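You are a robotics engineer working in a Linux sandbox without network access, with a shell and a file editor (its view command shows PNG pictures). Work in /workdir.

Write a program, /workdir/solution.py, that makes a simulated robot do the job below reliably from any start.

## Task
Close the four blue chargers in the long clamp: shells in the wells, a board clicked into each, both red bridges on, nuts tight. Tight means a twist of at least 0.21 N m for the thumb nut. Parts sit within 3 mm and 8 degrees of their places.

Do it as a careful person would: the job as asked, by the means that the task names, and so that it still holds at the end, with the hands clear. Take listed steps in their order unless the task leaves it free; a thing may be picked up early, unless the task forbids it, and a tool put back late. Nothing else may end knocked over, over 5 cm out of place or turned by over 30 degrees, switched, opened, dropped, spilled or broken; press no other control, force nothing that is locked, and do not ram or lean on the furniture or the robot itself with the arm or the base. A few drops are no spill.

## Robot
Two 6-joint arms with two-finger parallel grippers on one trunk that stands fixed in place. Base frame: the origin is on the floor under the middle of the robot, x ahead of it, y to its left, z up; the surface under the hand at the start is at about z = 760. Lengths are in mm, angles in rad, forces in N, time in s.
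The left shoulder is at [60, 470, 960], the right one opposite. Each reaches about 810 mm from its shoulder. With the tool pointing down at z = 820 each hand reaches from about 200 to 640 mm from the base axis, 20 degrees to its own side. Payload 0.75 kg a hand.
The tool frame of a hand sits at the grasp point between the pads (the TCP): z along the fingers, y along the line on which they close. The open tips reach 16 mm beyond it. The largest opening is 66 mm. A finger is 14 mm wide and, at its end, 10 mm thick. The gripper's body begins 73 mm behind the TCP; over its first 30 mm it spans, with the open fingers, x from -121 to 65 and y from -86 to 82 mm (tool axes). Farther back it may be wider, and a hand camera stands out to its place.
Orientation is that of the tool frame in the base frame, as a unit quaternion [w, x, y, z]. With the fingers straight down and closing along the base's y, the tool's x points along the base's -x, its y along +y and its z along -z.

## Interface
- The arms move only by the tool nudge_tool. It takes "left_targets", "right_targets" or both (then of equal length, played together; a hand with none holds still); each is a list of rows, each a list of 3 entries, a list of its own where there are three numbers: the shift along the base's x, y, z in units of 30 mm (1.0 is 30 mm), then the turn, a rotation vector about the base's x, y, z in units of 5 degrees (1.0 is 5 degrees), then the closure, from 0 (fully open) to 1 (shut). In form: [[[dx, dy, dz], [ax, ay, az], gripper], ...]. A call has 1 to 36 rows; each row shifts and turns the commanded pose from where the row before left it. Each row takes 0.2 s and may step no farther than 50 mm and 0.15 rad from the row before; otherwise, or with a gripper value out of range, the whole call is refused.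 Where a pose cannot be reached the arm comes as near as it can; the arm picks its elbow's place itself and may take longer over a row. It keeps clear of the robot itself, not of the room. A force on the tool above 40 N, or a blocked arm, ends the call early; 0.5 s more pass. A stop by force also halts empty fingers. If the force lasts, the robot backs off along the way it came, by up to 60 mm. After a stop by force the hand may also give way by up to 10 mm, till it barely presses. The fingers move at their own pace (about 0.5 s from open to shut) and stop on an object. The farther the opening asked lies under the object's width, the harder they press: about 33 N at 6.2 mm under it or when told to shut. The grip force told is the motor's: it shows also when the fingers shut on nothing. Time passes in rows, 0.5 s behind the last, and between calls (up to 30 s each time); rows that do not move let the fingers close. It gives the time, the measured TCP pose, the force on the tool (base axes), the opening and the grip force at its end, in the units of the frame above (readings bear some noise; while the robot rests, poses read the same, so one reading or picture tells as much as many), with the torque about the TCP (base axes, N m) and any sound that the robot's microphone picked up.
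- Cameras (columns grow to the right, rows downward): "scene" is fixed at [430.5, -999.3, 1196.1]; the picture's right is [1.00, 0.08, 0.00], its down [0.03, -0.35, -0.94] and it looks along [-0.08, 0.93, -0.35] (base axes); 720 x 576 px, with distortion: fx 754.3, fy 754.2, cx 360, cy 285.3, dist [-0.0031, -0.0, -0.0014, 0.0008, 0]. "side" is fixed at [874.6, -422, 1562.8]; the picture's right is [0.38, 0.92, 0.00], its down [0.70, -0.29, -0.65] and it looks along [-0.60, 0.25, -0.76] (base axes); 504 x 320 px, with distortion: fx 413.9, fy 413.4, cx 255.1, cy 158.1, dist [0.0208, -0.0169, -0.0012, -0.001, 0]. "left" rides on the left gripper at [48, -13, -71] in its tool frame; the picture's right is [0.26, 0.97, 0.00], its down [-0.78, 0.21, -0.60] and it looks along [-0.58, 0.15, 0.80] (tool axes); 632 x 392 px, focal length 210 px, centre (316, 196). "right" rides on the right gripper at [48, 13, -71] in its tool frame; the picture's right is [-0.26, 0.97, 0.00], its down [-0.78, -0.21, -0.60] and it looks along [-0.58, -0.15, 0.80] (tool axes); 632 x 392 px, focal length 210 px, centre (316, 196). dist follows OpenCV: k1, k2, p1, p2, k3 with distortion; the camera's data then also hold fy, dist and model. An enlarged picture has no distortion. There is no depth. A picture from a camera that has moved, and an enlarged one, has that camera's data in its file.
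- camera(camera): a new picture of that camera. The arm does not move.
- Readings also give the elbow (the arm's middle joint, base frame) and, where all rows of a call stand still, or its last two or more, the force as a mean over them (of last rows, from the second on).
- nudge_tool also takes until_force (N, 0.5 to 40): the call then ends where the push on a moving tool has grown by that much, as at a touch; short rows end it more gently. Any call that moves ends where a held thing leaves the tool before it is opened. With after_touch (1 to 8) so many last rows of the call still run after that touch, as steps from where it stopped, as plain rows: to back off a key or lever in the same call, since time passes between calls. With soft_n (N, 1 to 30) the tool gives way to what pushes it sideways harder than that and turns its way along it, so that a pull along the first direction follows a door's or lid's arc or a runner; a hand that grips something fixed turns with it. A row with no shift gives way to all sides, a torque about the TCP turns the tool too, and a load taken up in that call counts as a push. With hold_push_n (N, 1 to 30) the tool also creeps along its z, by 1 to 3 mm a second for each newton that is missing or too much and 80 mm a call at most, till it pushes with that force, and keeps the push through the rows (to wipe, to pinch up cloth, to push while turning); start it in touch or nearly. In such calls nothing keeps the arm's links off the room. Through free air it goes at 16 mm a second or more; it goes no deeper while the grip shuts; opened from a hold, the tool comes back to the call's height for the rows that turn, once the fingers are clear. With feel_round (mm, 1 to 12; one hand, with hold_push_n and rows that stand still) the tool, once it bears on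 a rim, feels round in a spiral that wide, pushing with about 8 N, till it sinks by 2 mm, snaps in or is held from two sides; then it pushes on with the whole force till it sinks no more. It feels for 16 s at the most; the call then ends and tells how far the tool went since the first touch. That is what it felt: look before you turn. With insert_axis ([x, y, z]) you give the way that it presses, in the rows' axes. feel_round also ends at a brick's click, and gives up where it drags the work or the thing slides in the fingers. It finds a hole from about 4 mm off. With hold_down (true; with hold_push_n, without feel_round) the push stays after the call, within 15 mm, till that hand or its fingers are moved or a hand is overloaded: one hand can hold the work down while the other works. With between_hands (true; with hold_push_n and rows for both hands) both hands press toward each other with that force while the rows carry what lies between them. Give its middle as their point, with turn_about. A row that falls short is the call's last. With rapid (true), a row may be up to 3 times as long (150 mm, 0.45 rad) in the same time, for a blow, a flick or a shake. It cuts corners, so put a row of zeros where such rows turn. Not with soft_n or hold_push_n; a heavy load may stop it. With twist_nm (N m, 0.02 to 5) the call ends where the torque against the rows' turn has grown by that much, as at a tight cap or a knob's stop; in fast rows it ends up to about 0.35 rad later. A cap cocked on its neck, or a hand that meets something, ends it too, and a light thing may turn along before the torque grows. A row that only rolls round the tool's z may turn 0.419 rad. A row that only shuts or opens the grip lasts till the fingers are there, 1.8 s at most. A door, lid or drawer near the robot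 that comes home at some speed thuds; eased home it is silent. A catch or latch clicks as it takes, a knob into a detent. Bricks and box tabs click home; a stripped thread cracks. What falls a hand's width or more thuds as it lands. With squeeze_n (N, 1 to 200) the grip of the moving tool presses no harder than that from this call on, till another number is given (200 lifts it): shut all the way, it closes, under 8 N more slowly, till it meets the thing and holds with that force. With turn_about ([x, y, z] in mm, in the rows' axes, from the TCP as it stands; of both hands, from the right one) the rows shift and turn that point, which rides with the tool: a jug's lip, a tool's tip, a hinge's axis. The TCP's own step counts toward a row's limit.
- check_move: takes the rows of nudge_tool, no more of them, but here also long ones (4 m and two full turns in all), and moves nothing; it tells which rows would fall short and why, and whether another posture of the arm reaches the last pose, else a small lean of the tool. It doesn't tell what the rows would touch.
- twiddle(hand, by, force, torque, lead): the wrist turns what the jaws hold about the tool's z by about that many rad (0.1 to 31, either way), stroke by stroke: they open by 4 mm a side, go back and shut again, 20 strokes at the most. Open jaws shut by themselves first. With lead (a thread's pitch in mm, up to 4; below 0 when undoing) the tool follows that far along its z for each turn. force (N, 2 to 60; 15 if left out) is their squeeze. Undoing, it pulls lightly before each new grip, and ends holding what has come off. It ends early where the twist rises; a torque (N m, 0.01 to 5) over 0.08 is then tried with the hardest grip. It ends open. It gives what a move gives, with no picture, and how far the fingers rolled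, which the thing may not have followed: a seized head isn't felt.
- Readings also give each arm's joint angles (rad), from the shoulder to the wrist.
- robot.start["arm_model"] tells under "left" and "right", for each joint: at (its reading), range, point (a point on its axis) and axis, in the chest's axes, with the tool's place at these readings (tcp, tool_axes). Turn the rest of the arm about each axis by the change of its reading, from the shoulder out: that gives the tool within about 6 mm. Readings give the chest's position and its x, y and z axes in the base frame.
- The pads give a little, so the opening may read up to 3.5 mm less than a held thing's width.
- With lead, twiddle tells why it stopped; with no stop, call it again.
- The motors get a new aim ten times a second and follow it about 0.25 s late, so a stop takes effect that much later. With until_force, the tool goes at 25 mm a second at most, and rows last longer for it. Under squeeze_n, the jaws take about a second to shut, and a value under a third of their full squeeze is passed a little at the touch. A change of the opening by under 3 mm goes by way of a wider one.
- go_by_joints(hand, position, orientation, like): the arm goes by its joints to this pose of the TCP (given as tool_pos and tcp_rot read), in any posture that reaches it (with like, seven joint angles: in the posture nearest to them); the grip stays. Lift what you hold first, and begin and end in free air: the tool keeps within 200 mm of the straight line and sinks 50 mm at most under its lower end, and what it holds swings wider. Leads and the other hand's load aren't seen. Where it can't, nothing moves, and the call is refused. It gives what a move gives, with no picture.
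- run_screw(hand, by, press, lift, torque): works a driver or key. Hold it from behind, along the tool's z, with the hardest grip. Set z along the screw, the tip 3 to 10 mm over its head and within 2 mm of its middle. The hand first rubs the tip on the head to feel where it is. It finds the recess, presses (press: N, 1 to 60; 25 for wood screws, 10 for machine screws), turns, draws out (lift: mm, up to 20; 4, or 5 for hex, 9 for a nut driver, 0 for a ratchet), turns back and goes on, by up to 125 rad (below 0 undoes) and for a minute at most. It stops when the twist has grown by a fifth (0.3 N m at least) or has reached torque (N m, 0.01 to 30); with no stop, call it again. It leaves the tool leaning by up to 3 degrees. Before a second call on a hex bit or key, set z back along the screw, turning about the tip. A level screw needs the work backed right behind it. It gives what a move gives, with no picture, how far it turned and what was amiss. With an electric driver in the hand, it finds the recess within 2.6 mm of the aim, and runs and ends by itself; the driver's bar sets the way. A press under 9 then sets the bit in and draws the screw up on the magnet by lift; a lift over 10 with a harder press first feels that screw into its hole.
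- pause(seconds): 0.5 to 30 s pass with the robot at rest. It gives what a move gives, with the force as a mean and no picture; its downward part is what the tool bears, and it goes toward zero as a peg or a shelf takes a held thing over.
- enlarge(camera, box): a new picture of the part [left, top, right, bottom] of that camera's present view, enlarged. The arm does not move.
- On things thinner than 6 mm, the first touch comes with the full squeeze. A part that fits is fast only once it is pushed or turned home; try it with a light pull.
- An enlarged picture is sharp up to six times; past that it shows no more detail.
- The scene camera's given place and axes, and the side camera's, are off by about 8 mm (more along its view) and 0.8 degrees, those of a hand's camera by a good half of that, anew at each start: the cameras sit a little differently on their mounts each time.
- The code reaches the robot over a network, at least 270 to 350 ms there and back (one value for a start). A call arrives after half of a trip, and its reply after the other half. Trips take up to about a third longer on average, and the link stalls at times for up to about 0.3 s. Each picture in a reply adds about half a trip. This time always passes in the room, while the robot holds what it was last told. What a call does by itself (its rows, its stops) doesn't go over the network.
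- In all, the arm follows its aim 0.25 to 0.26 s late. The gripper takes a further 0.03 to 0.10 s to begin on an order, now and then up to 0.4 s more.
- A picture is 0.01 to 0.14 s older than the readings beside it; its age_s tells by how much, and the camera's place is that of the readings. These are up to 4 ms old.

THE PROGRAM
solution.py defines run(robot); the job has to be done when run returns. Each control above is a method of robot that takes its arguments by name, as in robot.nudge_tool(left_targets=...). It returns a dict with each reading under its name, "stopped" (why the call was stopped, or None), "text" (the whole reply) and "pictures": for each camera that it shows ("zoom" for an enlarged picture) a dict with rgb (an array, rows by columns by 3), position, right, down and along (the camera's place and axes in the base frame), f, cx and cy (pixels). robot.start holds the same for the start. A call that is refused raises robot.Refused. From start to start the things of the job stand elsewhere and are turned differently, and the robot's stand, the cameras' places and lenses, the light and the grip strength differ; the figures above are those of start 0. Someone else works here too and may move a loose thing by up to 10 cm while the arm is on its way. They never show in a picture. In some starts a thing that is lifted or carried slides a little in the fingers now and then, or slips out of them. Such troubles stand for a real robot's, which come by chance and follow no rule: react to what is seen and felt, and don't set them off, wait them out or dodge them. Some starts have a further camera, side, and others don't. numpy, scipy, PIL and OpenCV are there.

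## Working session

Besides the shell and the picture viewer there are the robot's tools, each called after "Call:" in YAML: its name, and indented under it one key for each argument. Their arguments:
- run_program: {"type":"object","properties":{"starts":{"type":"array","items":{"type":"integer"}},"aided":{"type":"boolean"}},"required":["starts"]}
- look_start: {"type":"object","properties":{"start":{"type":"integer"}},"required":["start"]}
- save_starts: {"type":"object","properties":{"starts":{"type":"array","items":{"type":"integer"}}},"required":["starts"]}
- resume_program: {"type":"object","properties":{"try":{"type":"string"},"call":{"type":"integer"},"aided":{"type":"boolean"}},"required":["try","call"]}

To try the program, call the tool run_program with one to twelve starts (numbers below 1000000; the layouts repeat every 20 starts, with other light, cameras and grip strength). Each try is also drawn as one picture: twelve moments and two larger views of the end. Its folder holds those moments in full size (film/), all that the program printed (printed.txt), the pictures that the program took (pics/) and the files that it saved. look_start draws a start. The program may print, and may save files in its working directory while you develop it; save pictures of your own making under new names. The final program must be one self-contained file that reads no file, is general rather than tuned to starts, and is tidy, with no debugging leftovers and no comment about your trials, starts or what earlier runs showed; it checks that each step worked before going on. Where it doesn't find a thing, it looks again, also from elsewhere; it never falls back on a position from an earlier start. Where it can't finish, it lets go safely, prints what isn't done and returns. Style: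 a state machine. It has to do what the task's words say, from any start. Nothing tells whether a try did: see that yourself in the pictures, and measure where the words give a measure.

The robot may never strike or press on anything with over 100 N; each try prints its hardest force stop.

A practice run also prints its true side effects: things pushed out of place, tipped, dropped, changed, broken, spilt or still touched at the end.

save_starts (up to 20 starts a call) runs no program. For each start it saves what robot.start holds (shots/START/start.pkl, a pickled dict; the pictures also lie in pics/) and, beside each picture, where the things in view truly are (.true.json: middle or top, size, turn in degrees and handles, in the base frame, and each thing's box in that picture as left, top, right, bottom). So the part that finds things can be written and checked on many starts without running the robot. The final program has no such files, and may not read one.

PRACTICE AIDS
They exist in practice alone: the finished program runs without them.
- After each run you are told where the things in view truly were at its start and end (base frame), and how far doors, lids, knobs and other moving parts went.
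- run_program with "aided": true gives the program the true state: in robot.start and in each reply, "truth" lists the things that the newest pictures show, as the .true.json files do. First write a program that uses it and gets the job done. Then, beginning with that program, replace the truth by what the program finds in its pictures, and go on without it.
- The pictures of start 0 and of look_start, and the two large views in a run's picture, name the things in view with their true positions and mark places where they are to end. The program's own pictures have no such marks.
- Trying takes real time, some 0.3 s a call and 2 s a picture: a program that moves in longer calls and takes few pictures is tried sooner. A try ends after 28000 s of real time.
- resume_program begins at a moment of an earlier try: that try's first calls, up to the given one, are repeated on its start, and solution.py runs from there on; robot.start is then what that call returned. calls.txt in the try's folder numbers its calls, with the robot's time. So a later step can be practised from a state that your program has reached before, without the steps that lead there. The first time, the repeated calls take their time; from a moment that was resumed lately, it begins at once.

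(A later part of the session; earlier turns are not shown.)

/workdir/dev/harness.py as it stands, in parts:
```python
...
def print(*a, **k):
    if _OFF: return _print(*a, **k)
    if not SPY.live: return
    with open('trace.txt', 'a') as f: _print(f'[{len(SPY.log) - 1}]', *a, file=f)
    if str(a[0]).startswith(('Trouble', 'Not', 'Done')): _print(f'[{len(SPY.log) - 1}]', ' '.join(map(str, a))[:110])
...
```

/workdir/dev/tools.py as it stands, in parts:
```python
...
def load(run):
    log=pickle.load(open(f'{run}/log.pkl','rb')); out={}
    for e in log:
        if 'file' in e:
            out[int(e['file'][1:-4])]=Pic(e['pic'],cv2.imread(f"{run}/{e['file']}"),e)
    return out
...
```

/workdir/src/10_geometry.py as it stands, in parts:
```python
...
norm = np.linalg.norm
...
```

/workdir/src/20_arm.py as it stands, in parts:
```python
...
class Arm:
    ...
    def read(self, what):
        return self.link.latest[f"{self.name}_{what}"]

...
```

```bash
cd /workdir; cat > dev/s15.py <<'E'
"""first in-hand fit of each carry: estimated slide against the true tilt"""
import pickle,sys,re,glob,numpy as np,collections
S=collections.defaultdict(list)
for f in sorted(sum((glob.glob(f'runs/{a}*/log.pkl') for a in sys.argv[1:]),[])):
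    n=f.split('/')[1]; log=pickle.load(open(f,'rb')); L=open(f'runs/{n}/trace.txt').read().split('\n'); k=0
    for l in L:
        if '==' in l: head=l.split(); k=0
        if ' load ' in l:
            k+=1; i=int(re.match(r'\[(\d+)\]',l).group(1)); v=np.array(l.split('(')[1].split(')')[0].split(),float); kind,h,tilt=head[3],head[4],int(head[8])
            p=np.array(log[i-1][2].get(h+'_tool_pos',[0,0,0])); T=[t for t in log[i][2].get('truth',[]) if kind in t['name'] and np.linalg.norm(t['centre']-p)<45]
            sup=float(l.split(' s')[1].split('/')[0])
            if k==1: S[kind,h,min(tilt//12,2)*12].append([*v[1:4],sup,T[0]['tilt'] if T else np.nan])
            if k==1 and (abs(v[1])>2 or abs(v[2])>2.5 or abs(v[3])>2.6 or 'False' in l) or k>1 and abs(v[2])>2.5: print(n[4:],k,kind,h,tilt,l.split('load')[1][:62],'true tilt',[t['tilt'] for t in T])
np.set_printoptions(precision=1,suppress=True)
for k,v in sorted(S.items()):
    v=np.array(v); print(k,len(v),'median y z swivel',np.median(v[:,:3],0),'mad',1.5*np.median(abs(v[:,:3]-np.median(v[:,:3],0)),0),'support %.2f min %.2f'%(np.median(v[:,3]),v[:,3].min()),'tilt',np.nanmean(v[:,4]).round(1))
E
python3 dev/s15.py 026 031
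```

```text
start143 1 bridge right 0  p25 True s0.83/95 slid (-0.7 -4.1 -3.4 0.1 -0.0 -0.2) w21.4  true tilt [1]
start145 2 board left 0  p35 True s0.73/79 slid (-0.0 0.1 5.0 1.7 0.0 -0.1) w15.8  true tilt [5]
start147 3 board left 0  p43 True s0.72/78 slid (0.2 -0.1 3.0 -10.4 0.1 0.1) w15.5  true tilt [12]
start147 5 board left 0  p49 True s0.86/64 slid (0.5 3.3 7.4 -3.7 0.2 -0.1) w16.1  true tilt [7]
start147 7 board left 0  p55 True s0.89/64 slid (0.3 1.3 3.4 -5.8 0.1 0.1) w15.7  true tilt [7, 6]
start147 9 board left 0  p61 True s0.84/64 slid (0.1 0.2 3.8 -4.1 0.1 -0.2) w15.7  true tilt [5, 8]
start153 1 bridge right 0  p22 True s0.97/93 slid (-0.6 0.1 -3.8 -0.1 -0.0 -0.1) w21.1  true tilt [0]
start156 1 shell right 0  p10 True s0.92/55 slid (0.5 0.2 -4.3 -0.7 0.1 0.0) w19.4  true tilt [1]
start156 1 nut right 0  p26 True s0.82/52 slid (0.4 0.8 -2.7 0.3 0.0 -0.0) w26.4  true tilt [2]
start162 1 shell left 16  p14 True s0.86/46 slid (0.0 -0.5 1.7 -2.7 0.0 -0.2) w19.5  true tilt [1]
start162 1 shell left 12  p26 True s0.86/46 slid (0.1 0.2 1.3 -2.7 0.0 -0.0) w19.3  true tilt [1]
start162 1 shell left 16  p37 True s0.81/46 slid (-0.1 0.4 -5.6 -2.8 0.0 0.2) w19.2  true tilt [3]
start162 14 shell left 16  p50 True s0.94/55 slid (0.2 -1.0 -5.7 4.9 0.1 -0.2) w19.2  true tilt [5]
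start165 1 shell right 20  p23 True s0.84/46 slid (-0.3 -0.6 2.2 -3.6 -0.0 -0.0) w19.9  true tilt [1]
start166 1 bridge right 0  p54 False s0.58/86 slid (0.0 0.0 -0.0 -0.0 0.0 -0.0) w20.8  true tilt [1]
start167 1 shell right 32  p10 True s0.75/46 slid (-0.2 -0.6 3.0 0.7 -0.1 0.1) w19.6  true tilt [1]
start167 1 shell right 28  p24 True s0.76/46 slid (-0.3 -0.1 4.4 -0.2 -0.1 0.1) w19.6  true tilt [1]
start167 1 board right 16  p47 True s0.87/59 slid (-0.3 0.3 2.7 0.7 -0.1 0.1) w15.6  true tilt [2]
start169 1 shell right 36  p10 True s0.62/46 slid (-0.1 -1.4 -3.3 2.0 -0.0 0.2) w20.1  true tilt [4]
start172 1 board right 0  p30 True s0.92/72 slid (0.4 -0.6 -5.2 4.3 0.2 0.2) w15.6  true tilt [5]
start174 1 nut right 0  p74 True s0.91/49 slid (0.1 -0.5 1.2 -3.2 -0.0 0.0) w26.5  true tilt [4]
start178 1 shell left 16  p17 True s0.81/46 slid (-0.5 -0.1 1.7 -4.1 -0.1 -0.1) w19.5  true tilt [0]
('board', 'left', 0) 16 median y z swivel [0.2 0.3 0.2] mad [0.3 0.8 0.3] support 0.81 min 0.71 tilt 1.1
('board', 'left', 12) 1 median y z swivel [-0.1  0.3  1. ] mad [0. 0. 0.] support 0.86 min 0.86 tilt 2.0
('board', 'right', 0) 38 median y z swivel [0.4 0.8 0.4] mad [0.5 0.3 0.3] support 0.84 min 0.72 tilt 1.5
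('board', 'right', 12) 9 median y z swivel [0.3 1.6 1. ] mad [0.1 0.6 0.5] support 0.92 min 0.75 tilt 1.9
('bridge', 'left', 0) 5 median y z swivel [ 0.1 -1.   0.3] mad [1.2 0.6 0.4] support 0.92 min 0.83 tilt 0.4
('bridge', 'right', 0) 21 median y z swivel [-0.2 -0.9 -0.1] mad [0.5 0.6 0.3] support 0.95 min 0.58 tilt 1.3
('bridge', 'right', 12) 1 median y z swivel [-0.6  0.2  0.4] mad [0. 0. 0.] support 0.93 min 0.93 tilt 1.0
('nut', 'right', 0) 21 median y z swivel [-0.3  0.1  0.3] mad [0.4 1.1 0.8] support 0.82 min 0.69 tilt 1.1
('nut', 'right', 12) 1 median y z swivel [0.5 0.9 1.4] mad [0. 0. 0.] support 0.97 min 0.97 tilt 3.0
('shell', 'left', 0) 14 median y z swivel [ 0.3  1.6 -0.1] mad [0.5 0.6 0.2] support 0.82 min 0.70 tilt 0.6
('shell', 'left', 12) 5 median y z swivel [ 0.2  1.7 -2.7] mad [0.4 0.3 0.1] support 0.81 min 0.64 tilt 1.0
('shell', 'left', 24) 2 median y z swivel [-0.2  0.6  0.2] mad [0.8 0.1 0.6] support 0.92 min 0.86 tilt 0.5
('shell', 'right', 0) 24 median y z swivel [ 0.2  0.1 -0.1] mad [0.3 0.3 0.2] support 0.94 min 0.88 tilt 0.7
('shell', 'right', 12) 21 median y z swivel [-0.2  0.7  0.4] mad [0.3 0.6 0.2] support 0.97 min 0.84 tilt 1.1
('shell', 'right', 24) 10 median y z swivel [-0.2  0.5  0.4] mad [0.5 0.7 1. ] support 0.97 min 0.62 tilt 1.4
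```

```bash
cd /workdir; ls; wc -l src/*.py; ls runs | tail -30; cat dev/opt.py; cat dev/build.sh
```

```text
__pycache__
dev
old
pics
runs
shots
solution.py
src
start0
tmp
   89 src/10_geometry.py
  233 src/20_arm.py
  203 src/30_pictures.py
  130 src/40_shapes.py
  133 src/50_hand.py
   40 src/60_survey.py
  172 src/70_bench.py
  107 src/80_plans.py
  397 src/90_job.py
 1504 total
023_start123
023_start133
023_start136
024_start136
025_start123
025_start133
025_start136
026_start140
026_start143
026_start145
026_start147
026_start153
026_start156
026_start159
027_start153
028_start153
029_start153
030_start153
031_start161
031_start162
031_start163
031_start165
031_start166
031_start167
031_start168
031_start169
031_start172
031_start174
031_start178
031_start179
STOP=()
#!/bin/bash
# build.sh [experiment files]: concatenates the sources with the harness
cd /workdir; cat src/*.py "$@" dev/harness.py > solution.py; python3 -m py_compile solution.py
```

```bash
cd /workdir; cat src/10_geometry.py src/20_arm.py
```

```text
from collections import namedtuple
from contextlib import suppress
from dataclasses import dataclass, replace
from itertools import combinations, product

import cv2
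import numpy as np
from scipy.spatial.transform import Rotation

# ------------------------------------------------------------------ geometry
# Lengths are in mm and turns in degrees; a pose is a 4 x 4 matrix.

norm = np.linalg.norm


def turn(x=0.0, y=0.0, z=0.0):
    """The pose that turns by a rotation vector."""
    pose = np.eye(4)
    pose[:3, :3] = cv2.Rodrigues(np.radians([x, y, z]))[0]
    return pose


def shift(x=0.0, y=0.0, z=0.0):
    pose = np.eye(4)
    pose[:3, 3] = x, y, z
    return pose


def frame(place, axes):
    pose = shift(*place)
    left, _, right = np.linalg.svd(axes)
    pose[:3, :3] = left @ right
    return pose


def invert(pose):
    return np.linalg.inv(pose)


def carry(pose, points):
    return np.asarray(points, float) @ pose[:3, :3].T + pose[:3, 3]


def rotation_of(pose):
    return Rotation.from_matrix(pose[:3, :3]).as_rotvec(degrees=True)


def as_vector(pose):
    return np.r_[pose[:3, 3], rotation_of(pose)]


def as_pose(vector):
    return shift(*vector[:3]) @ turn(*vector[3:])


def gap(start, goal):
    """Shift and turn, in base axes, that lead from one pose to another."""
    return np.r_[goal[:3, 3] - start[:3, 3], rotation_of(goal @ invert(start))]


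def advance(pose, step):
    return frame(pose[:3, 3] + step[:3], (turn(*step[3:]) @ pose)[:3, :3])


def heading(pose):
    return np.degrees(np.arctan2(pose[1, 0] - pose[0, 1], pose[0, 0] + pose[1, 1]))


def upright(pose):
    return shift(*pose[:3, 3]) @ turn(z=heading(pose))


def lean_of(pose):
    return np.degrees(np.arccos(np.clip(pose[2, 2], -1, 1)))


def wrap(angle, period=360.0):
    return (angle + period / 2) % period - period / 2


def lattice(*axes):
    return np.stack(np.meshgrid(*axes, indexing="ij"), -1).reshape(-1, len(axes))


def span(half, step):
    count = int(half / step)
    return np.arange(-count, count + 1) * step


# ------------------------------------------------------------------ the arms

DOWN = turn(y=180)          # fingers down, closing along y
ACROSS = turn(z=-90) @ DOWN     # the tool in the frame of a part that it grips across its width
FULL_OPENING = 66.0
TIP_X, TIP_Z = 3.3, 16.0    # middle of the fingertips in the tool frame
FREE_FORCE = 2.0            # the upward force that friction feigns in a free descent
STILL = [0.0, 0.0, 0.0]


def closure_for(opening):
    return float(np.clip(1 - opening / FULL_OPENING, 0, 1))


class Trouble(Exception):
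    """A step did not work; the message says what was seen or felt."""


class Arm:
    """Kinematics of one arm, and moves that close the loop on its readings."""

    def __init__(self, link, name):
        self.link, self.name = link, name
        self.side = 1 if name == "right" else -1
        model = link.robot.start["arm_model"][name]
        shoulder, elbow, wrist = (np.array(model["point"][i]) for i in (1, 3, 5))
        self.shoulder = shoulder + link.robot.start["chest position"]
        self.upper, self.fore = norm(elbow - shoulder), norm(wrist - elbow)
        self.hand = norm(model["tcp"] - wrist)
        self.crook = np.arctan2(60, 300)
        self.limits = np.delete(model["range"], 2, axis=0)
        self.offsets = np.zeros(6)      # true joint angles less their readings
        self.closure = 0.0
        self.command = self.joints_at(self.told)
        self.lead = np.zeros(6)         # how far each joint's command is ahead for the sake of its friction

    def read(self, what):
        return self.link.latest[f"{self.name}_{what}"]

    @property
    def told(self):
        w, x, y, z = self.read("tcp_rot")
        return frame(self.read("tool_pos"), Rotation.from_quat([x, y, z, w]).as_matrix())

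    @property
    def joints(self):
        return self.joints_at(self.told) + self.offsets

    @property
    def pose(self):
        return self.pose_at(self.joints)

    @property
    def opening(self):
        return self.read("width")

    @property
    def force(self):
        return np.array(self.link.latest.get(f"{self.name}_mean force", self.read("contact_force")))

    @property
    def twist(self):
        """The torque against a clockwise turn about the fingers."""
        return -self.told[:3, 2] @ self.read("ft_torque")

    def wrist(self, pose):
        return pose[:3, 3] - pose[:3, 2] * self.hand

    def stretch(self, pose):
        """What is left of the arm's length at this pose."""
        return self.upper + self.fore - norm(self.wrist(pose) - self.shoulder)

    def pose_at(self, joints):
        q = np.degrees(joints * [self.side, 1, 1, self.side, 1, self.side])
        crook = np.degrees(self.crook)
        return (shift(*self.shoulder) @ turn(z=q[0]) @ turn(y=q[1] + crook) @ shift(z=self.upper)
                @ turn(y=q[2] - crook) @ shift(z=self.fore) @ turn(z=q[3]) @ turn(y=q[4])
                @ turn(z=q[5]) @ shift(z=self.hand))

    def joints_at(self, pose):
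        out = self.wrist(pose) - self.shoulder
        cosine = (out @ out - self.upper ** 2 - self.fore ** 2) / (2 * self.upper * self.fore)
        bend = np.arccos(np.clip(cosine, -1, 1))
        rise = (np.arctan2(norm(out[:2]), out[2])
                - np.arctan2(self.fore * np.sin(bend), self.upper + self.fore * np.cos(bend)))
        yaw = np.arctan2(out[1], out[0])
        hand = (turn(z=np.degrees(yaw)) @ turn(y=np.degrees(rise + bend))).T @ pose
        return np.array([self.side * yaw, rise - self.crook, bend + self.crook,
                         self.side * np.arctan2(hand[1, 2], hand[0, 2]), np.arccos(hand[2, 2]),
                         self.side * np.arctan2(hand[2, 1], -hand[2, 0])])

    def reaches(self, pose, spare=8.0):
        if self.stretch(pose) < spare:
            return False
        joints = self.joints_at(pose)
        return bool(np.all(joints > self.limits[:, 0] + 0.1) and np.all(joints < self.limits[:, 1] - 0.1))

    def dead_band(self, pose):
        """How far, in rad, each joint's command must lead before the joint moves; the shoulder's grows with its load."""
        out = norm((self.wrist(pose) - self.shoulder)[:2])
        return np.array([3.0, 3 + 0.026 * out, 7.0, 2.5, 3.0, 3.5]) / 1000

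    def send(self, commands, rest=0, **options):
        """Commands a path of joint readings, then stands still for some rows."""
        rows = []
        for command in commands:
            step, self.command = gap(self.pose_at(self.command), self.pose_at(command)), command
            parts = int(max(norm(step[:3]) / 48, norm(step[3:]) / 8.5)) + 1
            rows += [[(step[:3] / parts / 30).tolist(), (step[3:] / parts / 5).tolist(), self.closure]] * parts
        rows += [[STILL, STILL, self.closure]] * rest
        for first in range(0, len(rows), 36):
            reply = self.link.call("nudge_tool", **{f"{self.name}_targets": rows[first:first + 36]}, **options)
            if reply["stopped"]:
                self.command, self.lead = self.joints_at(self.told), np.zeros(6)
                raise Trouble(f"the {self.name} arm was stopped: {reply['stopped']}")

    def take_command(self):
        """Sets the command to the present pose, so that it is exactly known from here on."""
        self.command, self.lead = self.joints_at(self.told), np.zeros(6)
        self.link.call("go_by_joints", hand=self.name, position=self.read("tool_pos"),
                       orientation=self.read("tcp_rot"), like=self.read("joint angles"))

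    def play(self, path, rest=0, **options):
        """Runs through a path of joint angles; the command of a joint that turns back first crosses its dead band."""
        last, commands = self.joints, []
        sag = self.command - self.lead - last
        for joints in path:
            way, last = np.clip((joints - last) / 0.002, -1, 1), joints
            self.lead = self.lead + abs(way) * (np.sign(way) * self.dead_band(self.pose_at(joints)) - self.lead)
            commands.append(joints + sag + self.lead)
        self.send(commands, rest, **options)

    def roll(self, angle, nudge=STILL, **options):
        """Turns the last joint to an angle, while the tool's command shifts by the nudge."""
        change = self.joints_at(shift(*nudge) @ self.pose_at(self.command)) - self.command
        change[5] = angle - self.command[5]
        count = int(abs(change[5]) / 0.147) + 1
        self.send(self.command + np.outer(np.arange(1, count + 1) / count, change), **options)

    def steer(self, miss, point):
        """One small step of a point that rides with the tool. The stiff elbow is never turned back for a correction."""
        joints, here = self.joints, self.pose @ point
        slopes = np.transpose([gap(here, self.pose_at(joints + 0.001 * unit) @ point) for unit in np.eye(6)])
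        vertical = np.linalg.solve(slopes, [0, 0, miss[2], 0, 0, 0])
        change = np.zeros(6)
        change[2] = np.clip(np.linalg.solve(slopes, miss)[2], *sorted([0, 1.6 * vertical[2]]))
        rising = miss[2] != 0
        weights = np.array([3, 3, 2 * rising, 0.5, 0.5, 1.5])
        free = np.array([True, rising, False, True, True, True])
        change[free] = np.linalg.lstsq(slopes[:, free] * weights[:, None], (miss - slopes @ change) * weights)[0]
        self.play([joints + change / 1000 * part for part in (1 / 3, 2 / 3, 1)])

    def lower(self, goal, point, mouth, aim=0.8, push=6.0, until=lambda: False):
        """Lets a point down to the goal, lined up to within aim at the height of the mouth. Tells whether it met something."""
        free_forces, pauses = [FREE_FORCE], 0
        for _ in range(70):
            miss = gap(self.pose @ point, goal)
            height, aside = -miss[2], norm(miss[:2])
            if height < 0.8:
                return False
            step, gain = min(height, max(3.0, (height - mouth) / 3)), 0.45
            if height < mouth - 3:
                gain *= max(0.0, 1 - 1 / max(aside, 1))
            elif aside > aim + 0.3 * max(height - step - mouth, 0) and pauses < 8:
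                step, gain, pauses = 0.0, 0.7, pauses + 1
            self.steer(np.r_[miss[:2] * gain, -step, miss[3:] * 0.45], point)
            if until() or self.force[2] > np.median(free_forces) + push:
                return True
            if step and height + gap(self.pose @ point, goal)[2] > step / 2:
                free_forces.append(self.force[2])
        raise Trouble(f"the {self.name} hand did not get down")

    def rise(self, height, step=8.0):
        """Goes straight up in corrected steps."""
        goal = shift(z=height) @ self.pose
        for _ in range(20):
            miss = gap(self.pose, goal)
            if miss[2] < 3:
                return
            self.steer(np.r_[miss[:2] * 0.6, min(miss[2], step), miss[3:] * 0.45], np.eye(4))
        raise Trouble(f"the {self.name} hand did not get up")

    def drawn_in(self, pose):
        """The pose, moved level toward the shoulder if it is out of reach."""
        out = self.wrist(pose) - self.shoulder
        level = np.sqrt((self.upper + self.fore - 10) ** 2 - out[2] ** 2)
        return shift(*out[:2] * min(level / norm(out[:2]) - 1, 0)) @ pose

    def attitude(self, pose):
        """Wrist place, lean and spin of a pose, with the spin counted as the last joint can follow."""
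        flipped = pose @ DOWN
        axis = np.cross([0, 0, 1], flipped[:3, 2])
        lean = axis / max(norm(axis), 1e-9) * lean_of(flipped)
        out = self.wrist(pose) - self.shoulder
        bearing = np.degrees(np.arctan2(out[1], out[0]))
        return np.r_[self.wrist(pose), lean, bearing + wrap(heading(turn(*-lean) @ flipped) - bearing)]

    def sweep(self, *goals, pace=35.0):
        """A long move through free air, by way of the given poses."""
        path, last = [], self.attitude(self.pose)
        for goal in goals:
            change = self.attitude(goal) - last
            count = int(1.3 * max(norm(change[:3]) / pace, norm(change[3:]) / 7.5)) + 1
            for t in np.arange(1, count + 1) / count:
                at = last + change * (t + t * t * (3 - 2 * t)) / 2
                pose = shift(*at[:3]) @ turn(*at[3:6]) @ turn(z=at[6]) @ DOWN @ shift(z=self.hand)
                path.append(self.joints_at(pose))
            last = last + change
        self.play(path, rest=1)

    def set_opening(self, opening, **options):
        self.closure = closure_for(opening)
        self.play([], rest=3, **options)


class Link:
    """The robot's calls, its newest readings and how many boards it has heard click home and stay there."""

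    def __init__(self, robot):
        self.robot, self.latest, self.clicks = robot, robot.start, 0

    def call(self, control, **arguments):
        try:
            reply = getattr(self.robot, control)(**arguments)
        except self.robot.Refused as refusal:
            raise Trouble(f"{control} was refused: {refusal}") from refusal
        if "right_tool_pos" in reply:
            self.latest = reply
        heard = str(reply.get("heard"))
        self.clicks += heard.count("snap") - heard.count("pop")
        return reply
```

```bash
cd /workdir; cat src/30_pictures.py src/40_shapes.py src/50_hand.py
```

```text
# ------------------------------------------------------------------ pictures and outlines
# An outline is an array with one row for each sample of an edge: its point, its tangent, and
# the mix of colours that rises toward the inside (on the tangent's left, seen from the camera).

RED, GREEN, BLUE = np.eye(3)
ANY_CHANGE = np.zeros(3)


def outline(points, tangents, colour):
    return np.c_[points, tangents, np.tile(colour, (len(points), 1))]


def line(start, end, count, colour):
    start, way = np.array(start, float), np.subtract(end, start)
    along = (np.arange(count)[:, None] + 1.0) / (count + 1)
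    return outline(start + way * along, np.tile(way / norm(way), (count, 1)), colour)


def rectangle(half, z, spacing, colour):
    corners = [np.array([sx * half[0], sy * half[1], z]) for sx, sy in ((-1, -1), (1, -1), (1, 1), (-1, 1))]
    return np.vstack([line(a, b, max(int(norm(b - a) / spacing), 2), colour)
                      for a, b in zip(corners, corners[1:] + corners[:1])])


def stadium(half, z, spacing, colour):
    """An oblong along y with round ends; with equal halves, a circle."""
    radius, straight = half[0], half[1] - half[0]
    count = int(np.pi * radius / spacing) + 1
    angle = (np.arange(count) + 0.5) / count * np.pi
    cos, sin = np.cos(angle), np.sin(angle)
    end = outline(np.c_[radius * cos, straight + radius * sin, z + 0 * cos], np.c_[-sin, cos, 0 * cos], colour)
    if straight > 0:
        side = line((radius, -straight, z), (radius, straight, z), int(2 * straight / spacing), colour)
        end = np.vstack([side, end])
    return np.vstack([end, placed(turn(z=180), end)])


def placed(pose, edges):
    return np.c_[carry(pose, edges[:, :3]), edges[:, 3:6] @ pose[:3, :3].T, edges[:, 6:]]


Block = namedtuple("Block", "pose half")


def block(pose, half, low, high):
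    return Block(pose @ shift(z=(low + high) / 2), np.array([*half, (high - low) / 2]))


def corners(body):
    return carry(body.pose, lattice(*[(-half, half) for half in body.half]))


def clearance(points, blocks):
    """The least distance from the points to the blocks; negative inside one."""
    least = np.inf
    for pose, half in blocks:
        beyond = abs(carry(invert(pose), points)) - half
        least = min(least, (norm(np.maximum(beyond, 0), axis=1) + np.minimum(beyond.max(1), 0)).min())
    return least


def in_sight(points, eye, blocks):
    """Which points no block hides from the eye."""
    clear = np.ones(len(points), bool)
    for pose, half in blocks:
        back = invert(pose)
        start, way = carry(back, points), carry(back, eye) - carry(back, points) + 1e-9
        crossings = np.stack([(-half - start) / way, (half - start) / way])
        enter, leave = crossings.min(0).max(1), crossings.max(0).min(1)
        clear &= (enter > leave) | (leave < 0) | (enter > 1)
    return clear


def sample(image, pixels):
    pixels = np.asarray(pixels, np.float32)
    flat = pixels.reshape(len(pixels), -1, 2)
    values = cv2.remap(image, flat, None, cv2.INTER_LINEAR, borderMode=cv2.BORDER_REPLICATE)
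    return values.reshape(pixels.shape[:-1] + image.shape[2:])


Fit = namedtuple("Fit", "pose support count information")


class Shot:
    """One picture, with the pose of its camera and the part of it that the fingers leave free."""

    def __init__(self, picture):
        axes = np.transpose([picture["right"], picture["down"], picture["along"]])
        self.pose = frame(picture["position"], axes)
        self.focal, self.centre = picture["f"], np.array([picture["cx"], picture["cy"]]) - 0.5
        self.rgb = picture["rgb"].astype(np.float32)
        self.free = np.zeros(self.rgb.shape[:2], np.float32)
        self.uncover()

    @property
    def eye(self):
        return self.pose[:3, 3]

    def project(self, points):
        ahead = carry(invert(self.pose), points)
        depth = ahead[..., 2:]
        return np.where(depth > 5, ahead[..., :2] / np.maximum(depth, 5) * self.focal + self.centre, -1e4)

    def sees(self, points):
        return sample(self.free, self.project(points)) > 0.9

    def uncover(self):
        self.free[3:-3, 3:-3] = 1

    def cover(self, points, margin=3):
        """Marks the convex body with these corner points as hiding what lies behind it."""
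        hull = cv2.convexHull(self.project(points).round().astype(np.int32))
        cv2.fillConvexPoly(self.free, hull, 0)
        cv2.polylines(self.free, [hull], True, 0, int(2 * margin * self.focal / 210) + 1)

    def traces(self, edges):
        """Pixels of the samples, and the unit steps across them toward the inside."""
        pixels = self.project(edges[:, :3])
        along = self.project(edges[:, :3] + 0.05 * edges[:, 3:6]) - pixels
        along /= norm(along, axis=1, keepdims=True) + 1e-12
        return pixels, along @ [[0, -1], [1, 0]]

    def rise(self, edges, pixels, across, width):
        """How steeply each edge's colour rises at these pixels, given as (edge, candidate, 2)."""
        step = across[:, None] * width
        change = sample(self.rgb, pixels + step) - sample(self.rgb, pixels - step)
        colours = edges[:, None, 6:]
        return np.where(colours.any(2), (change * colours).sum(2), norm(change, axis=2) / 2)

    def measure(self, edges, reach):
        """Where the picture's edges lie within reach of the samples, and how far each is trusted."""
        pixels, across = self.traces(edges)
        offsets = span(reach + 1, 0.5)
        probes = pixels[:, None] + offsets[:, None] * across[:, None]
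        sideways = (across @ [[0, 1], [-1, 0]])[:, None]
        rise = sum(self.rise(edges, probes + k * sideways, across, 0.75) for k in (-1, 0, 1)) / 3
        before, here, after = rise[:, :-2], rise[:, 1:-1], rise[:, 2:]
        merit = np.where((here >= before) & (here > after), here * np.exp(-0.5 * (offsets[1:-1] / reach) ** 2), -1)
        best = np.arange(len(edges)), merit.argmax(1)
        bend = np.minimum(before[best] - 2 * here[best] + after[best], -1e-6)
        offset = offsets[1:-1][best[1]] + 0.25 * np.clip((before[best] - after[best]) / bend, -1, 1)
        trust = np.where(merit[best] > 3, np.minimum(here[best] / 15, 1), 0)
        return pixels + offset[:, None] * across, across, trust

    def exposed(self, model, pose, blocks):
        """The part of an outline that no block hides when it lies at this pose."""
        return model[in_sight(carry(pose, model[:, :3]), self.eye, blocks)]

    def visible(self, model, pose):
        edges = placed(pose, model)
        return edges[self.sees(edges[:, :3])] if len(edges) else edges

    def lengths(self, edges):
        """How much edge in the picture each sample stands for."""
        return np.minimum(norm(np.gradient(self.project(edges[:, :3]), axis=0), axis=1), 8)

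    def search(self, model, pose, moves, width=1.5):
        """Of the poses move @ pose, the one whose outline lies best on the picture's edges."""
        edges = self.visible(model, pose)
        if len(edges) < 8:
            return pose
        along = np.cumsum(self.lengths(edges))
        edges = edges[np.unique(np.searchsorted(along, np.linspace(0, along[-1], 100)))]
        pixels = self.project((edges[:, :3] @ moves[:, :3, :3].reshape(-1, 3).T).reshape(len(edges), -1, 3)
                              + moves[:, :3, 3])
        rise = self.rise(edges, pixels, self.traces(edges)[1], width) * sample(self.free, pixels)
        return moves[np.clip(rise, -10, 30).sum(0).argmax()] @ pose

    def fit(self, model, pose, pivot, spread, reaches=(4, 3, 2), expected=None):
        """Fits a pose to the edges, as a shift and turn of the expected one in the pivot's frame."""
        expected = pose if expected is None else expected
        prior = np.linalg.inv(spread if np.ndim(spread) == 2 else np.diag(np.square(spread, dtype=float)))
        support, edges, information = 0.0, [], np.zeros((6, 6))
        for reach in reaches:
            edges = self.visible(model, pose)
            if len(edges) < 6:
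                return Fit(pose, 0.0, 0, prior)
            found, across, trust = self.measure(edges, reach)
            points = carry(invert(pose), edges[:, :3])
            for _ in range(4):
                ahead = carry(invert(self.pose) @ pose, points)
                miss = ((self.project(carry(pose, points)) - found) * across).sum(1)
                slope = np.c_[across, -(across * ahead[:, :2]).sum(1) / ahead[:, 2]] * self.focal / ahead[:, 2:]
                slope = slope @ (invert(self.pose) @ pivot)[:3, :3]
                slope = np.c_[slope, np.radians(np.cross(carry(invert(pivot) @ pose, points), slope))]
                weight = trust / (1 + (miss / (0.25 * reach)) ** 2)
                information = slope.T @ (slope * weight[:, None])
                strayed = as_vector(invert(pivot) @ pose @ invert(expected) @ pivot)
                step = np.linalg.solve(information + prior, slope.T @ (weight * miss) + prior @ strayed)
                pose = pivot @ as_pose(-step) @ invert(pivot) @ pose
            support = float(np.average(trust * (abs(miss) < 1.0), weights=self.lengths(edges)))
        return Fit(pose, support, len(edges), information + prior)


def moves_about(pivot, *axes):
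    """All combinations of these shifts along x, y, z and turns about them, in the pivot's frame."""
    steps = lattice(*axes)
    moves = np.tile(np.eye(4), (len(steps), 1, 1))
    moves[:, :3, 3] = steps[:, :3]
    moves[:, :3, :3] = Rotation.from_rotvec(steps[:, 3:], degrees=True).as_matrix()
    return pivot @ moves @ invert(pivot)


# ------------------------------------------------------------------ shapes
# Each thing has its origin in the middle of its top face and its length along y.

TABLE = 760.0


def finger_outline(opening):
    """The fingers' edges as a hand's own camera sees them, in the tool frame."""
    tip, heel, front = np.array([4.9, 0.08, 14.79]), np.array([-1.36, 0.08, 14.79]), np.array([8.0, 2.19, 15.76])
    edges = np.vstack([line(front, front + [6.18, 12.99, -30], 20, GREEN), line(heel, tip, 4, GREEN),
                       line(heel + [-16.38, 4.59, -45], heel, 20, GREEN)])
    edges[:, 1] += opening / 2
    return np.vstack([edges, edges * [1, -1, 1, -1, 1, -1, 1, 1, 1]])


def finger_corners(opening):
    finger = np.array([[8, 0, 16], [8, 2.2, 16], [-1.4, 0, 15], [-1.4, 2.2, 15], [14, 15, -14], [24, 5, -42],
                       [24, 36, -42], [-34, 7, -75], [-34, 45, -75]]) + [0, opening / 2, 0]
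    return finger, finger * [1, -1, 1]


def hand_surface(opening):
    """Points on the fingers and on the undersides of their rail, the camera and the motor."""
    fingers = [np.linspace(a, b, 8) for finger in finger_corners(opening) for a, b in combinations(finger, 2)]
    return np.vstack([*fingers, lattice(span(32, 8), span(88, 8), [-73]), lattice(span(16, 8) + 50, span(32, 8), [-68]),
                      lattice(span(36, 9) - 86, span(45, 9), [-92])])


def paleness(rgb):
    red, green, _ = np.moveaxis(rgb, -1, 0)
    return np.clip(np.minimum((red / green - 0.78) / 0.1, (1.6 - red / green) / 0.1), -1, 1)


def blueness(rgb):
    _, green, blue = np.moveaxis(rgb, -1, 0)
    return np.clip((blue / green - 1.25) / 0.15, -1, 1)


def redness(rgb):
    red, green, blue = np.moveaxis(rgb, -1, 0)
    return np.clip((red / np.maximum(green, blue) - 1.35) / 0.25, -1, 1)


def brassiness(rgb):
    red, _, blue = np.moveaxis(rgb, -1, 0)
    return np.minimum(paleness(rgb), np.maximum((red / blue - 1.05) / 0.1, (blue > 215) - 1))


def tray_colours(rgb):
    return np.maximum(paleness(rgb), blueness(rgb))


@dataclass(eq=False)
class Kind:
    name: str
    half: tuple             # half its width and length
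    height: float
    outline: np.ndarray     # the edges of its top face
    colour: object          # gives 1 for its colour and -1 for others
    patch: float = 0.0      # how far along y from the middle that colour shows
    bite: float = 0.0       # how far the fingertips go under its top
    spins: tuple = (0,)     # turns about z that leave it the same
    hole: np.ndarray = None
    foot: tuple = ()        # lower edges that the camera of the holding hand sees
    skirt: float = 0.0      # how far down the sides look like the top face
    play: tuple = (6, 6, 0.7, 0.7, 0.7, 5)     # how far its pose may be from where it was last seen

    @property
    def opening(self):
        return 2 * self.half[0] + 13

    def edges(self, eye):
        """The outline as seen from a place in the thing's frame: a skirt in view shows by its lower edge."""
        edges = self.outline.copy()
        near = np.cross(eye - edges[:, :3], edges[:, 3:6])[:, 2] > 0
        edges[near & ~edges[:, 6:].any(1), 2] -= self.skirt
        return edges

    def body(self, pose):
        return block(pose, self.half, -self.height, -0.5)


WELLS, POSTS, POCKETS = (101.0, 29.0, -29.0, -101.0), (65.0, -65.0), (-90.0, -30.0, 30.0, 90.0)
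POST_HALF, STUD_TOP, TAB_HALF, TAB_HEIGHT = (4.5, 4.5), 50.5, (13.0, 160.0), 7.0

CLAMP = Kind("clamp", (30.1, 135.0), 35.5, np.vstack(
    [rectangle((30.1, 135.0), 0, 5, RED)] + [placed(shift(y=y), stadium((12.45, 21.05), 0, 3.5, -RED)) for y in WELLS]),
    paleness)
TRAY = Kind("tray", (52.7, 125.2), 29.0, rectangle((52.7, 125.2), 0, 5, RED), tray_colours)
SHELL = Kind("shell", (10.0, 19.0), 57.0, stadium((8.55, 17.95), 0, 2, -BLUE), blueness, patch=15, bite=22,
             foot=stadium((9.8, 19.2), -39.5, 1.5, (BLUE - RED) / 2)[18:27])
SOCKET = rectangle((2.55, 6.2), 0, 1.2, -GREEN)
BASE_PLATE = rectangle((7.05, 15.3), -39, 1.5, 2 * GREEN - RED - BLUE)
BOARD = Kind("board", (7.95, 18.2), 40.0, np.vstack([stadium((7.9, 18.1), 0, 2.5, ANY_CHANGE), SOCKET]), paleness,
             patch=12, bite=16, hole=SOCKET, foot=BASE_PLATE[BASE_PLATE[:, 1] > 10], skirt=3.4)
SQUARE_HOLE, ROUND_HOLE = rectangle((5.55, 5.55), 0, 2.5, -RED), stadium((4.05, 4.05), 0, 1.5, -RED)
BRIDGE = Kind("bridge", (11.0, 53.9), 14.0, np.vstack([rectangle((11.0, 53.9), 0, 3, (RED - GREEN) / 2), SQUARE_HOLE]),
              redness, patch=45, bite=12, spins=(0, 180))
NUT = Kind("nut", (14.0, 14.0), 16.0, np.vstack([stadium((13.4, 13.4), 0, 2.5, ANY_CHANGE), ROUND_HOLE]),
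           brassiness, patch=9, bite=13, spins=tuple(range(0, 360, 15)), hole=ROUND_HOLE,
           play=(6, 6, 1, 8, 8, 0.1))
EMPTY_POCKETS = {SHELL: stadium((11.15, 20.5), 0, 4, -RED), BOARD: rectangle((7.2, 17.8), 0, 4, -RED)}


@dataclass(eq=False)
class Part:
    """A part, at a pose in the frame of what carries it: a fixture, a hand or (None) the table."""
    kind: Kind
    carrier: object
    local: np.ndarray


@dataclass(eq=False)
class Seat(Part):
    """A place for a part, which it enters at a depth above its end; it may stop short by the leeway."""
    depth: float
    leeway: float = 3.5


RIM, CAP_TOP = 26.0, 29.0     # heights of a seated shell and of its clicked board over the clamp
SHELL_SEATS = [Seat(SHELL, CLAMP, shift(0, y, RIM), 17, leeway=5) for y in WELLS]
BOARD_SEATS = [Seat(BOARD, CLAMP, shift(0, y, CAP_TOP), 38, leeway=19) for y in WELLS]
BRIDGE_SEATS = [Seat(BRIDGE, CLAMP, shift(0, y, CAP_TOP + BRIDGE.height), 22) for y in POSTS]
NUT_SEATS = [Seat(NUT, CLAMP, shift(0, y, CAP_TOP + BRIDGE.height + NUT.height), 7, leeway=9.5) for y in POSTS]
JOB = SHELL_SEATS + BOARD_SEATS + BRIDGE_SEATS + NUT_SEATS
TRAY_POCKETS = ([Seat(SHELL, TRAY, shift(27, y, 33), 15) for y in POCKETS]
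                + [Seat(BOARD, TRAY, shift(-27, y, 21.8), 18) for y in POCKETS])
RESTS = TRAY_POCKETS + SHELL_SEATS[:1] + [Seat(BRIDGE, TRAY, shift(0, y, BRIDGE.height), 0) for y in (-95, -60, 0, 60, 95)]


# ------------------------------------------------------------------ a hand and its camera


class Hand(Arm):
    """An arm with the camera that rides on it."""

    def __init__(self, link, name):
        super().__init__(link, name)
        self.told_mount = invert(self.told) @ Shot(link.robot.start["pictures"][name]).pose
        self.mount = self.told_mount
        self.load = None

    def placing(self, pose):
        """The tool's pose that puts the load at this pose."""
        return pose @ invert(self.load.local)

    def check_hold(self):
        if self.opening < self.load.kind.half[0]:
            part, self.load = self.load, None
            raise Trouble(f"the {part.kind.name} has slipped out of the fingers")

    def holds_askew(self):
        """Whether the load's axis is too far from the wrist's to be turned about it."""
        return lean_of(self.load.local @ DOWN) > 5 or norm(self.load.local[:2, 3]) > 3.5

    def picture(self):
        return self.link.call("camera", camera=self.name)["pictures"][self.name]

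    def develop(self, picture):
        shot = Shot(picture)
        shot.hand, shot.joints = self, self.joints_at(shot.pose @ invert(self.told_mount))
        self.situate(shot)
        for body in finger_corners(self.opening):
            shot.cover(carry(shot.tool, body))
        return shot

    def situate(self, shot):
        shot.tool = self.pose_at(shot.joints + self.offsets)
        shot.pose = shot.tool @ self.mount

    def find_mount(self, pictures):
        """How the camera truly sits on the hand, from the fingers in these pictures."""
        shot = Shot(pictures[0])
        shot.rgb = np.mean([60 * np.log(p["rgb"] + np.float32(10)) for p in pictures], axis=0)
        shot.pose = self.told_mount
        model = finger_outline(self.opening)
        moves = moves_about(shot.pose, span(10, 1), span(10, 1), span(20, 2), [0], [0], [0])
        tool = shot.search(model, np.eye(4), moves)
        fit = shot.fit(model, tool, shot.pose, [3, 3, 6, 0.25, 0.25, 0.25], expected=np.eye(4))
        return fit._replace(pose=invert(fit.pose) @ self.told_mount)


class Atlas:
    """A Kalman filter over both arms' joint offsets, their cameras' mounts and the two fixtures' places."""

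    SLOTS = {"right": np.arange(12), "left": np.arange(12, 24), "clamp": np.arange(24, 27), "tray": np.arange(27, 30)}
    OFFSET_SPREAD = [1.0, 1.0, 1.0, 2.5, 2.5, 2.5]
    FIT_SPREAD = [0.3, 0.3, 0.4, 0.1, 0.15, 0.05]
    DRIFT = 0.1     # degrees of offset that a radian of joint travel may bring

    def __init__(self, hands):
        self.hands, self.known, self.seen_at = hands, set(), {}
        self.state = np.zeros(30)
        self.spread = np.diag(np.square((self.OFFSET_SPREAD + [3, 3, 6, 0.25, 0.25, 0.25]) * 2 + [100, 100, 30] * 2))

    def pose(self, fixture, state=None):
        x, y, yaw = (self.state if state is None else state)[self.SLOTS[fixture.name]]
        return shift(x, y, TABLE + fixture.height) @ turn(z=yaw)

    def reset(self, slots, values, covariance):
        self.state[slots] = values
        self.spread[slots], self.spread[:, slots] = 0, 0
        self.spread[np.ix_(slots, slots)] = covariance
        self.publish()

    def set_mount(self, hand, fit):
        self.reset(self.SLOTS[hand.name][6:], as_vector(invert(hand.told_mount) @ fit.pose), invert(fit.information))

    def set_place(self, fixture, pose):
        self.reset(self.SLOTS[fixture.name], [*pose[:2, 3], heading(pose)], np.diag(np.square([60, 60, 20])))
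        self.known.add(fixture)

    def loosen(self, fixture):
        """Allows for a loose fixture's having been nudged."""
        slots = self.SLOTS[fixture.name]
        self.spread[slots, slots] += np.square([3, 3, 1.5])

    def publish(self):
        for hand in self.hands:
            own = self.state[self.SLOTS[hand.name]]
            hand.offsets, hand.mount = np.radians(own[:6]), hand.told_mount @ as_pose(own[6:])

    def linearise(self, shot, fixture, pose, state):
        """How far from the given pose the fixture should appear in the shot, and the slopes of that."""
        hand, slots = shot.hand, self.SLOTS[shot.hand.name]

        def apparent(values):
            camera = hand.pose_at(shot.joints + np.radians(values[slots[:6]])) @ hand.told_mount
            camera = camera @ as_pose(values[slots[6:]])
            return as_vector(invert(pose) @ shot.pose @ invert(camera) @ self.pose(fixture, values))

        here, slopes = apparent(state), np.zeros((6, 30))
        for slot in (*slots, *self.SLOTS[fixture.name]):
            slopes[:, slot] = (apparent(state + 0.01 * np.eye(30)[slot]) - here) / 0.01
        return here, slopes

    def doubt(self, shot, fixture):
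        """The covariance of where the fixture will appear in the shot."""
        slots = self.SLOTS[shot.hand.name][:6]
        travel = abs(shot.joints - self.seen_at.get(shot.hand.name, shot.joints)).sum()
        self.spread[slots, slots] += self.DRIFT ** 2 * travel
        self.seen_at[shot.hand.name] = shot.joints
        slopes = self.linearise(shot, fixture, self.pose(fixture), self.state)[1]
        return slopes @ self.spread @ slopes.T + np.diag(np.square(self.FIT_SPREAD))

    def learn(self, shot, fixture, fit):
        """Takes in a fit of the fixture, unless it is too far from what was expected."""
        noise = 4 * invert(fit.information) + np.diag(np.square(self.FIT_SPREAD))
        state = self.state
        for _ in range(3):
            here, slopes = self.linearise(shot, fixture, fit.pose, state)
            surprise = slopes @ (state - self.state) - here
            weights = invert(slopes @ self.spread @ slopes.T + noise)
            gain = self.spread @ slopes.T @ weights
            state = self.state + gain @ surprise
        if surprise @ weights @ surprise > 60:
            return False
        self.state, self.spread = state, self.spread - gain @ slopes @ self.spread
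        self.publish()
        shot.hand.situate(shot)
        return True
```

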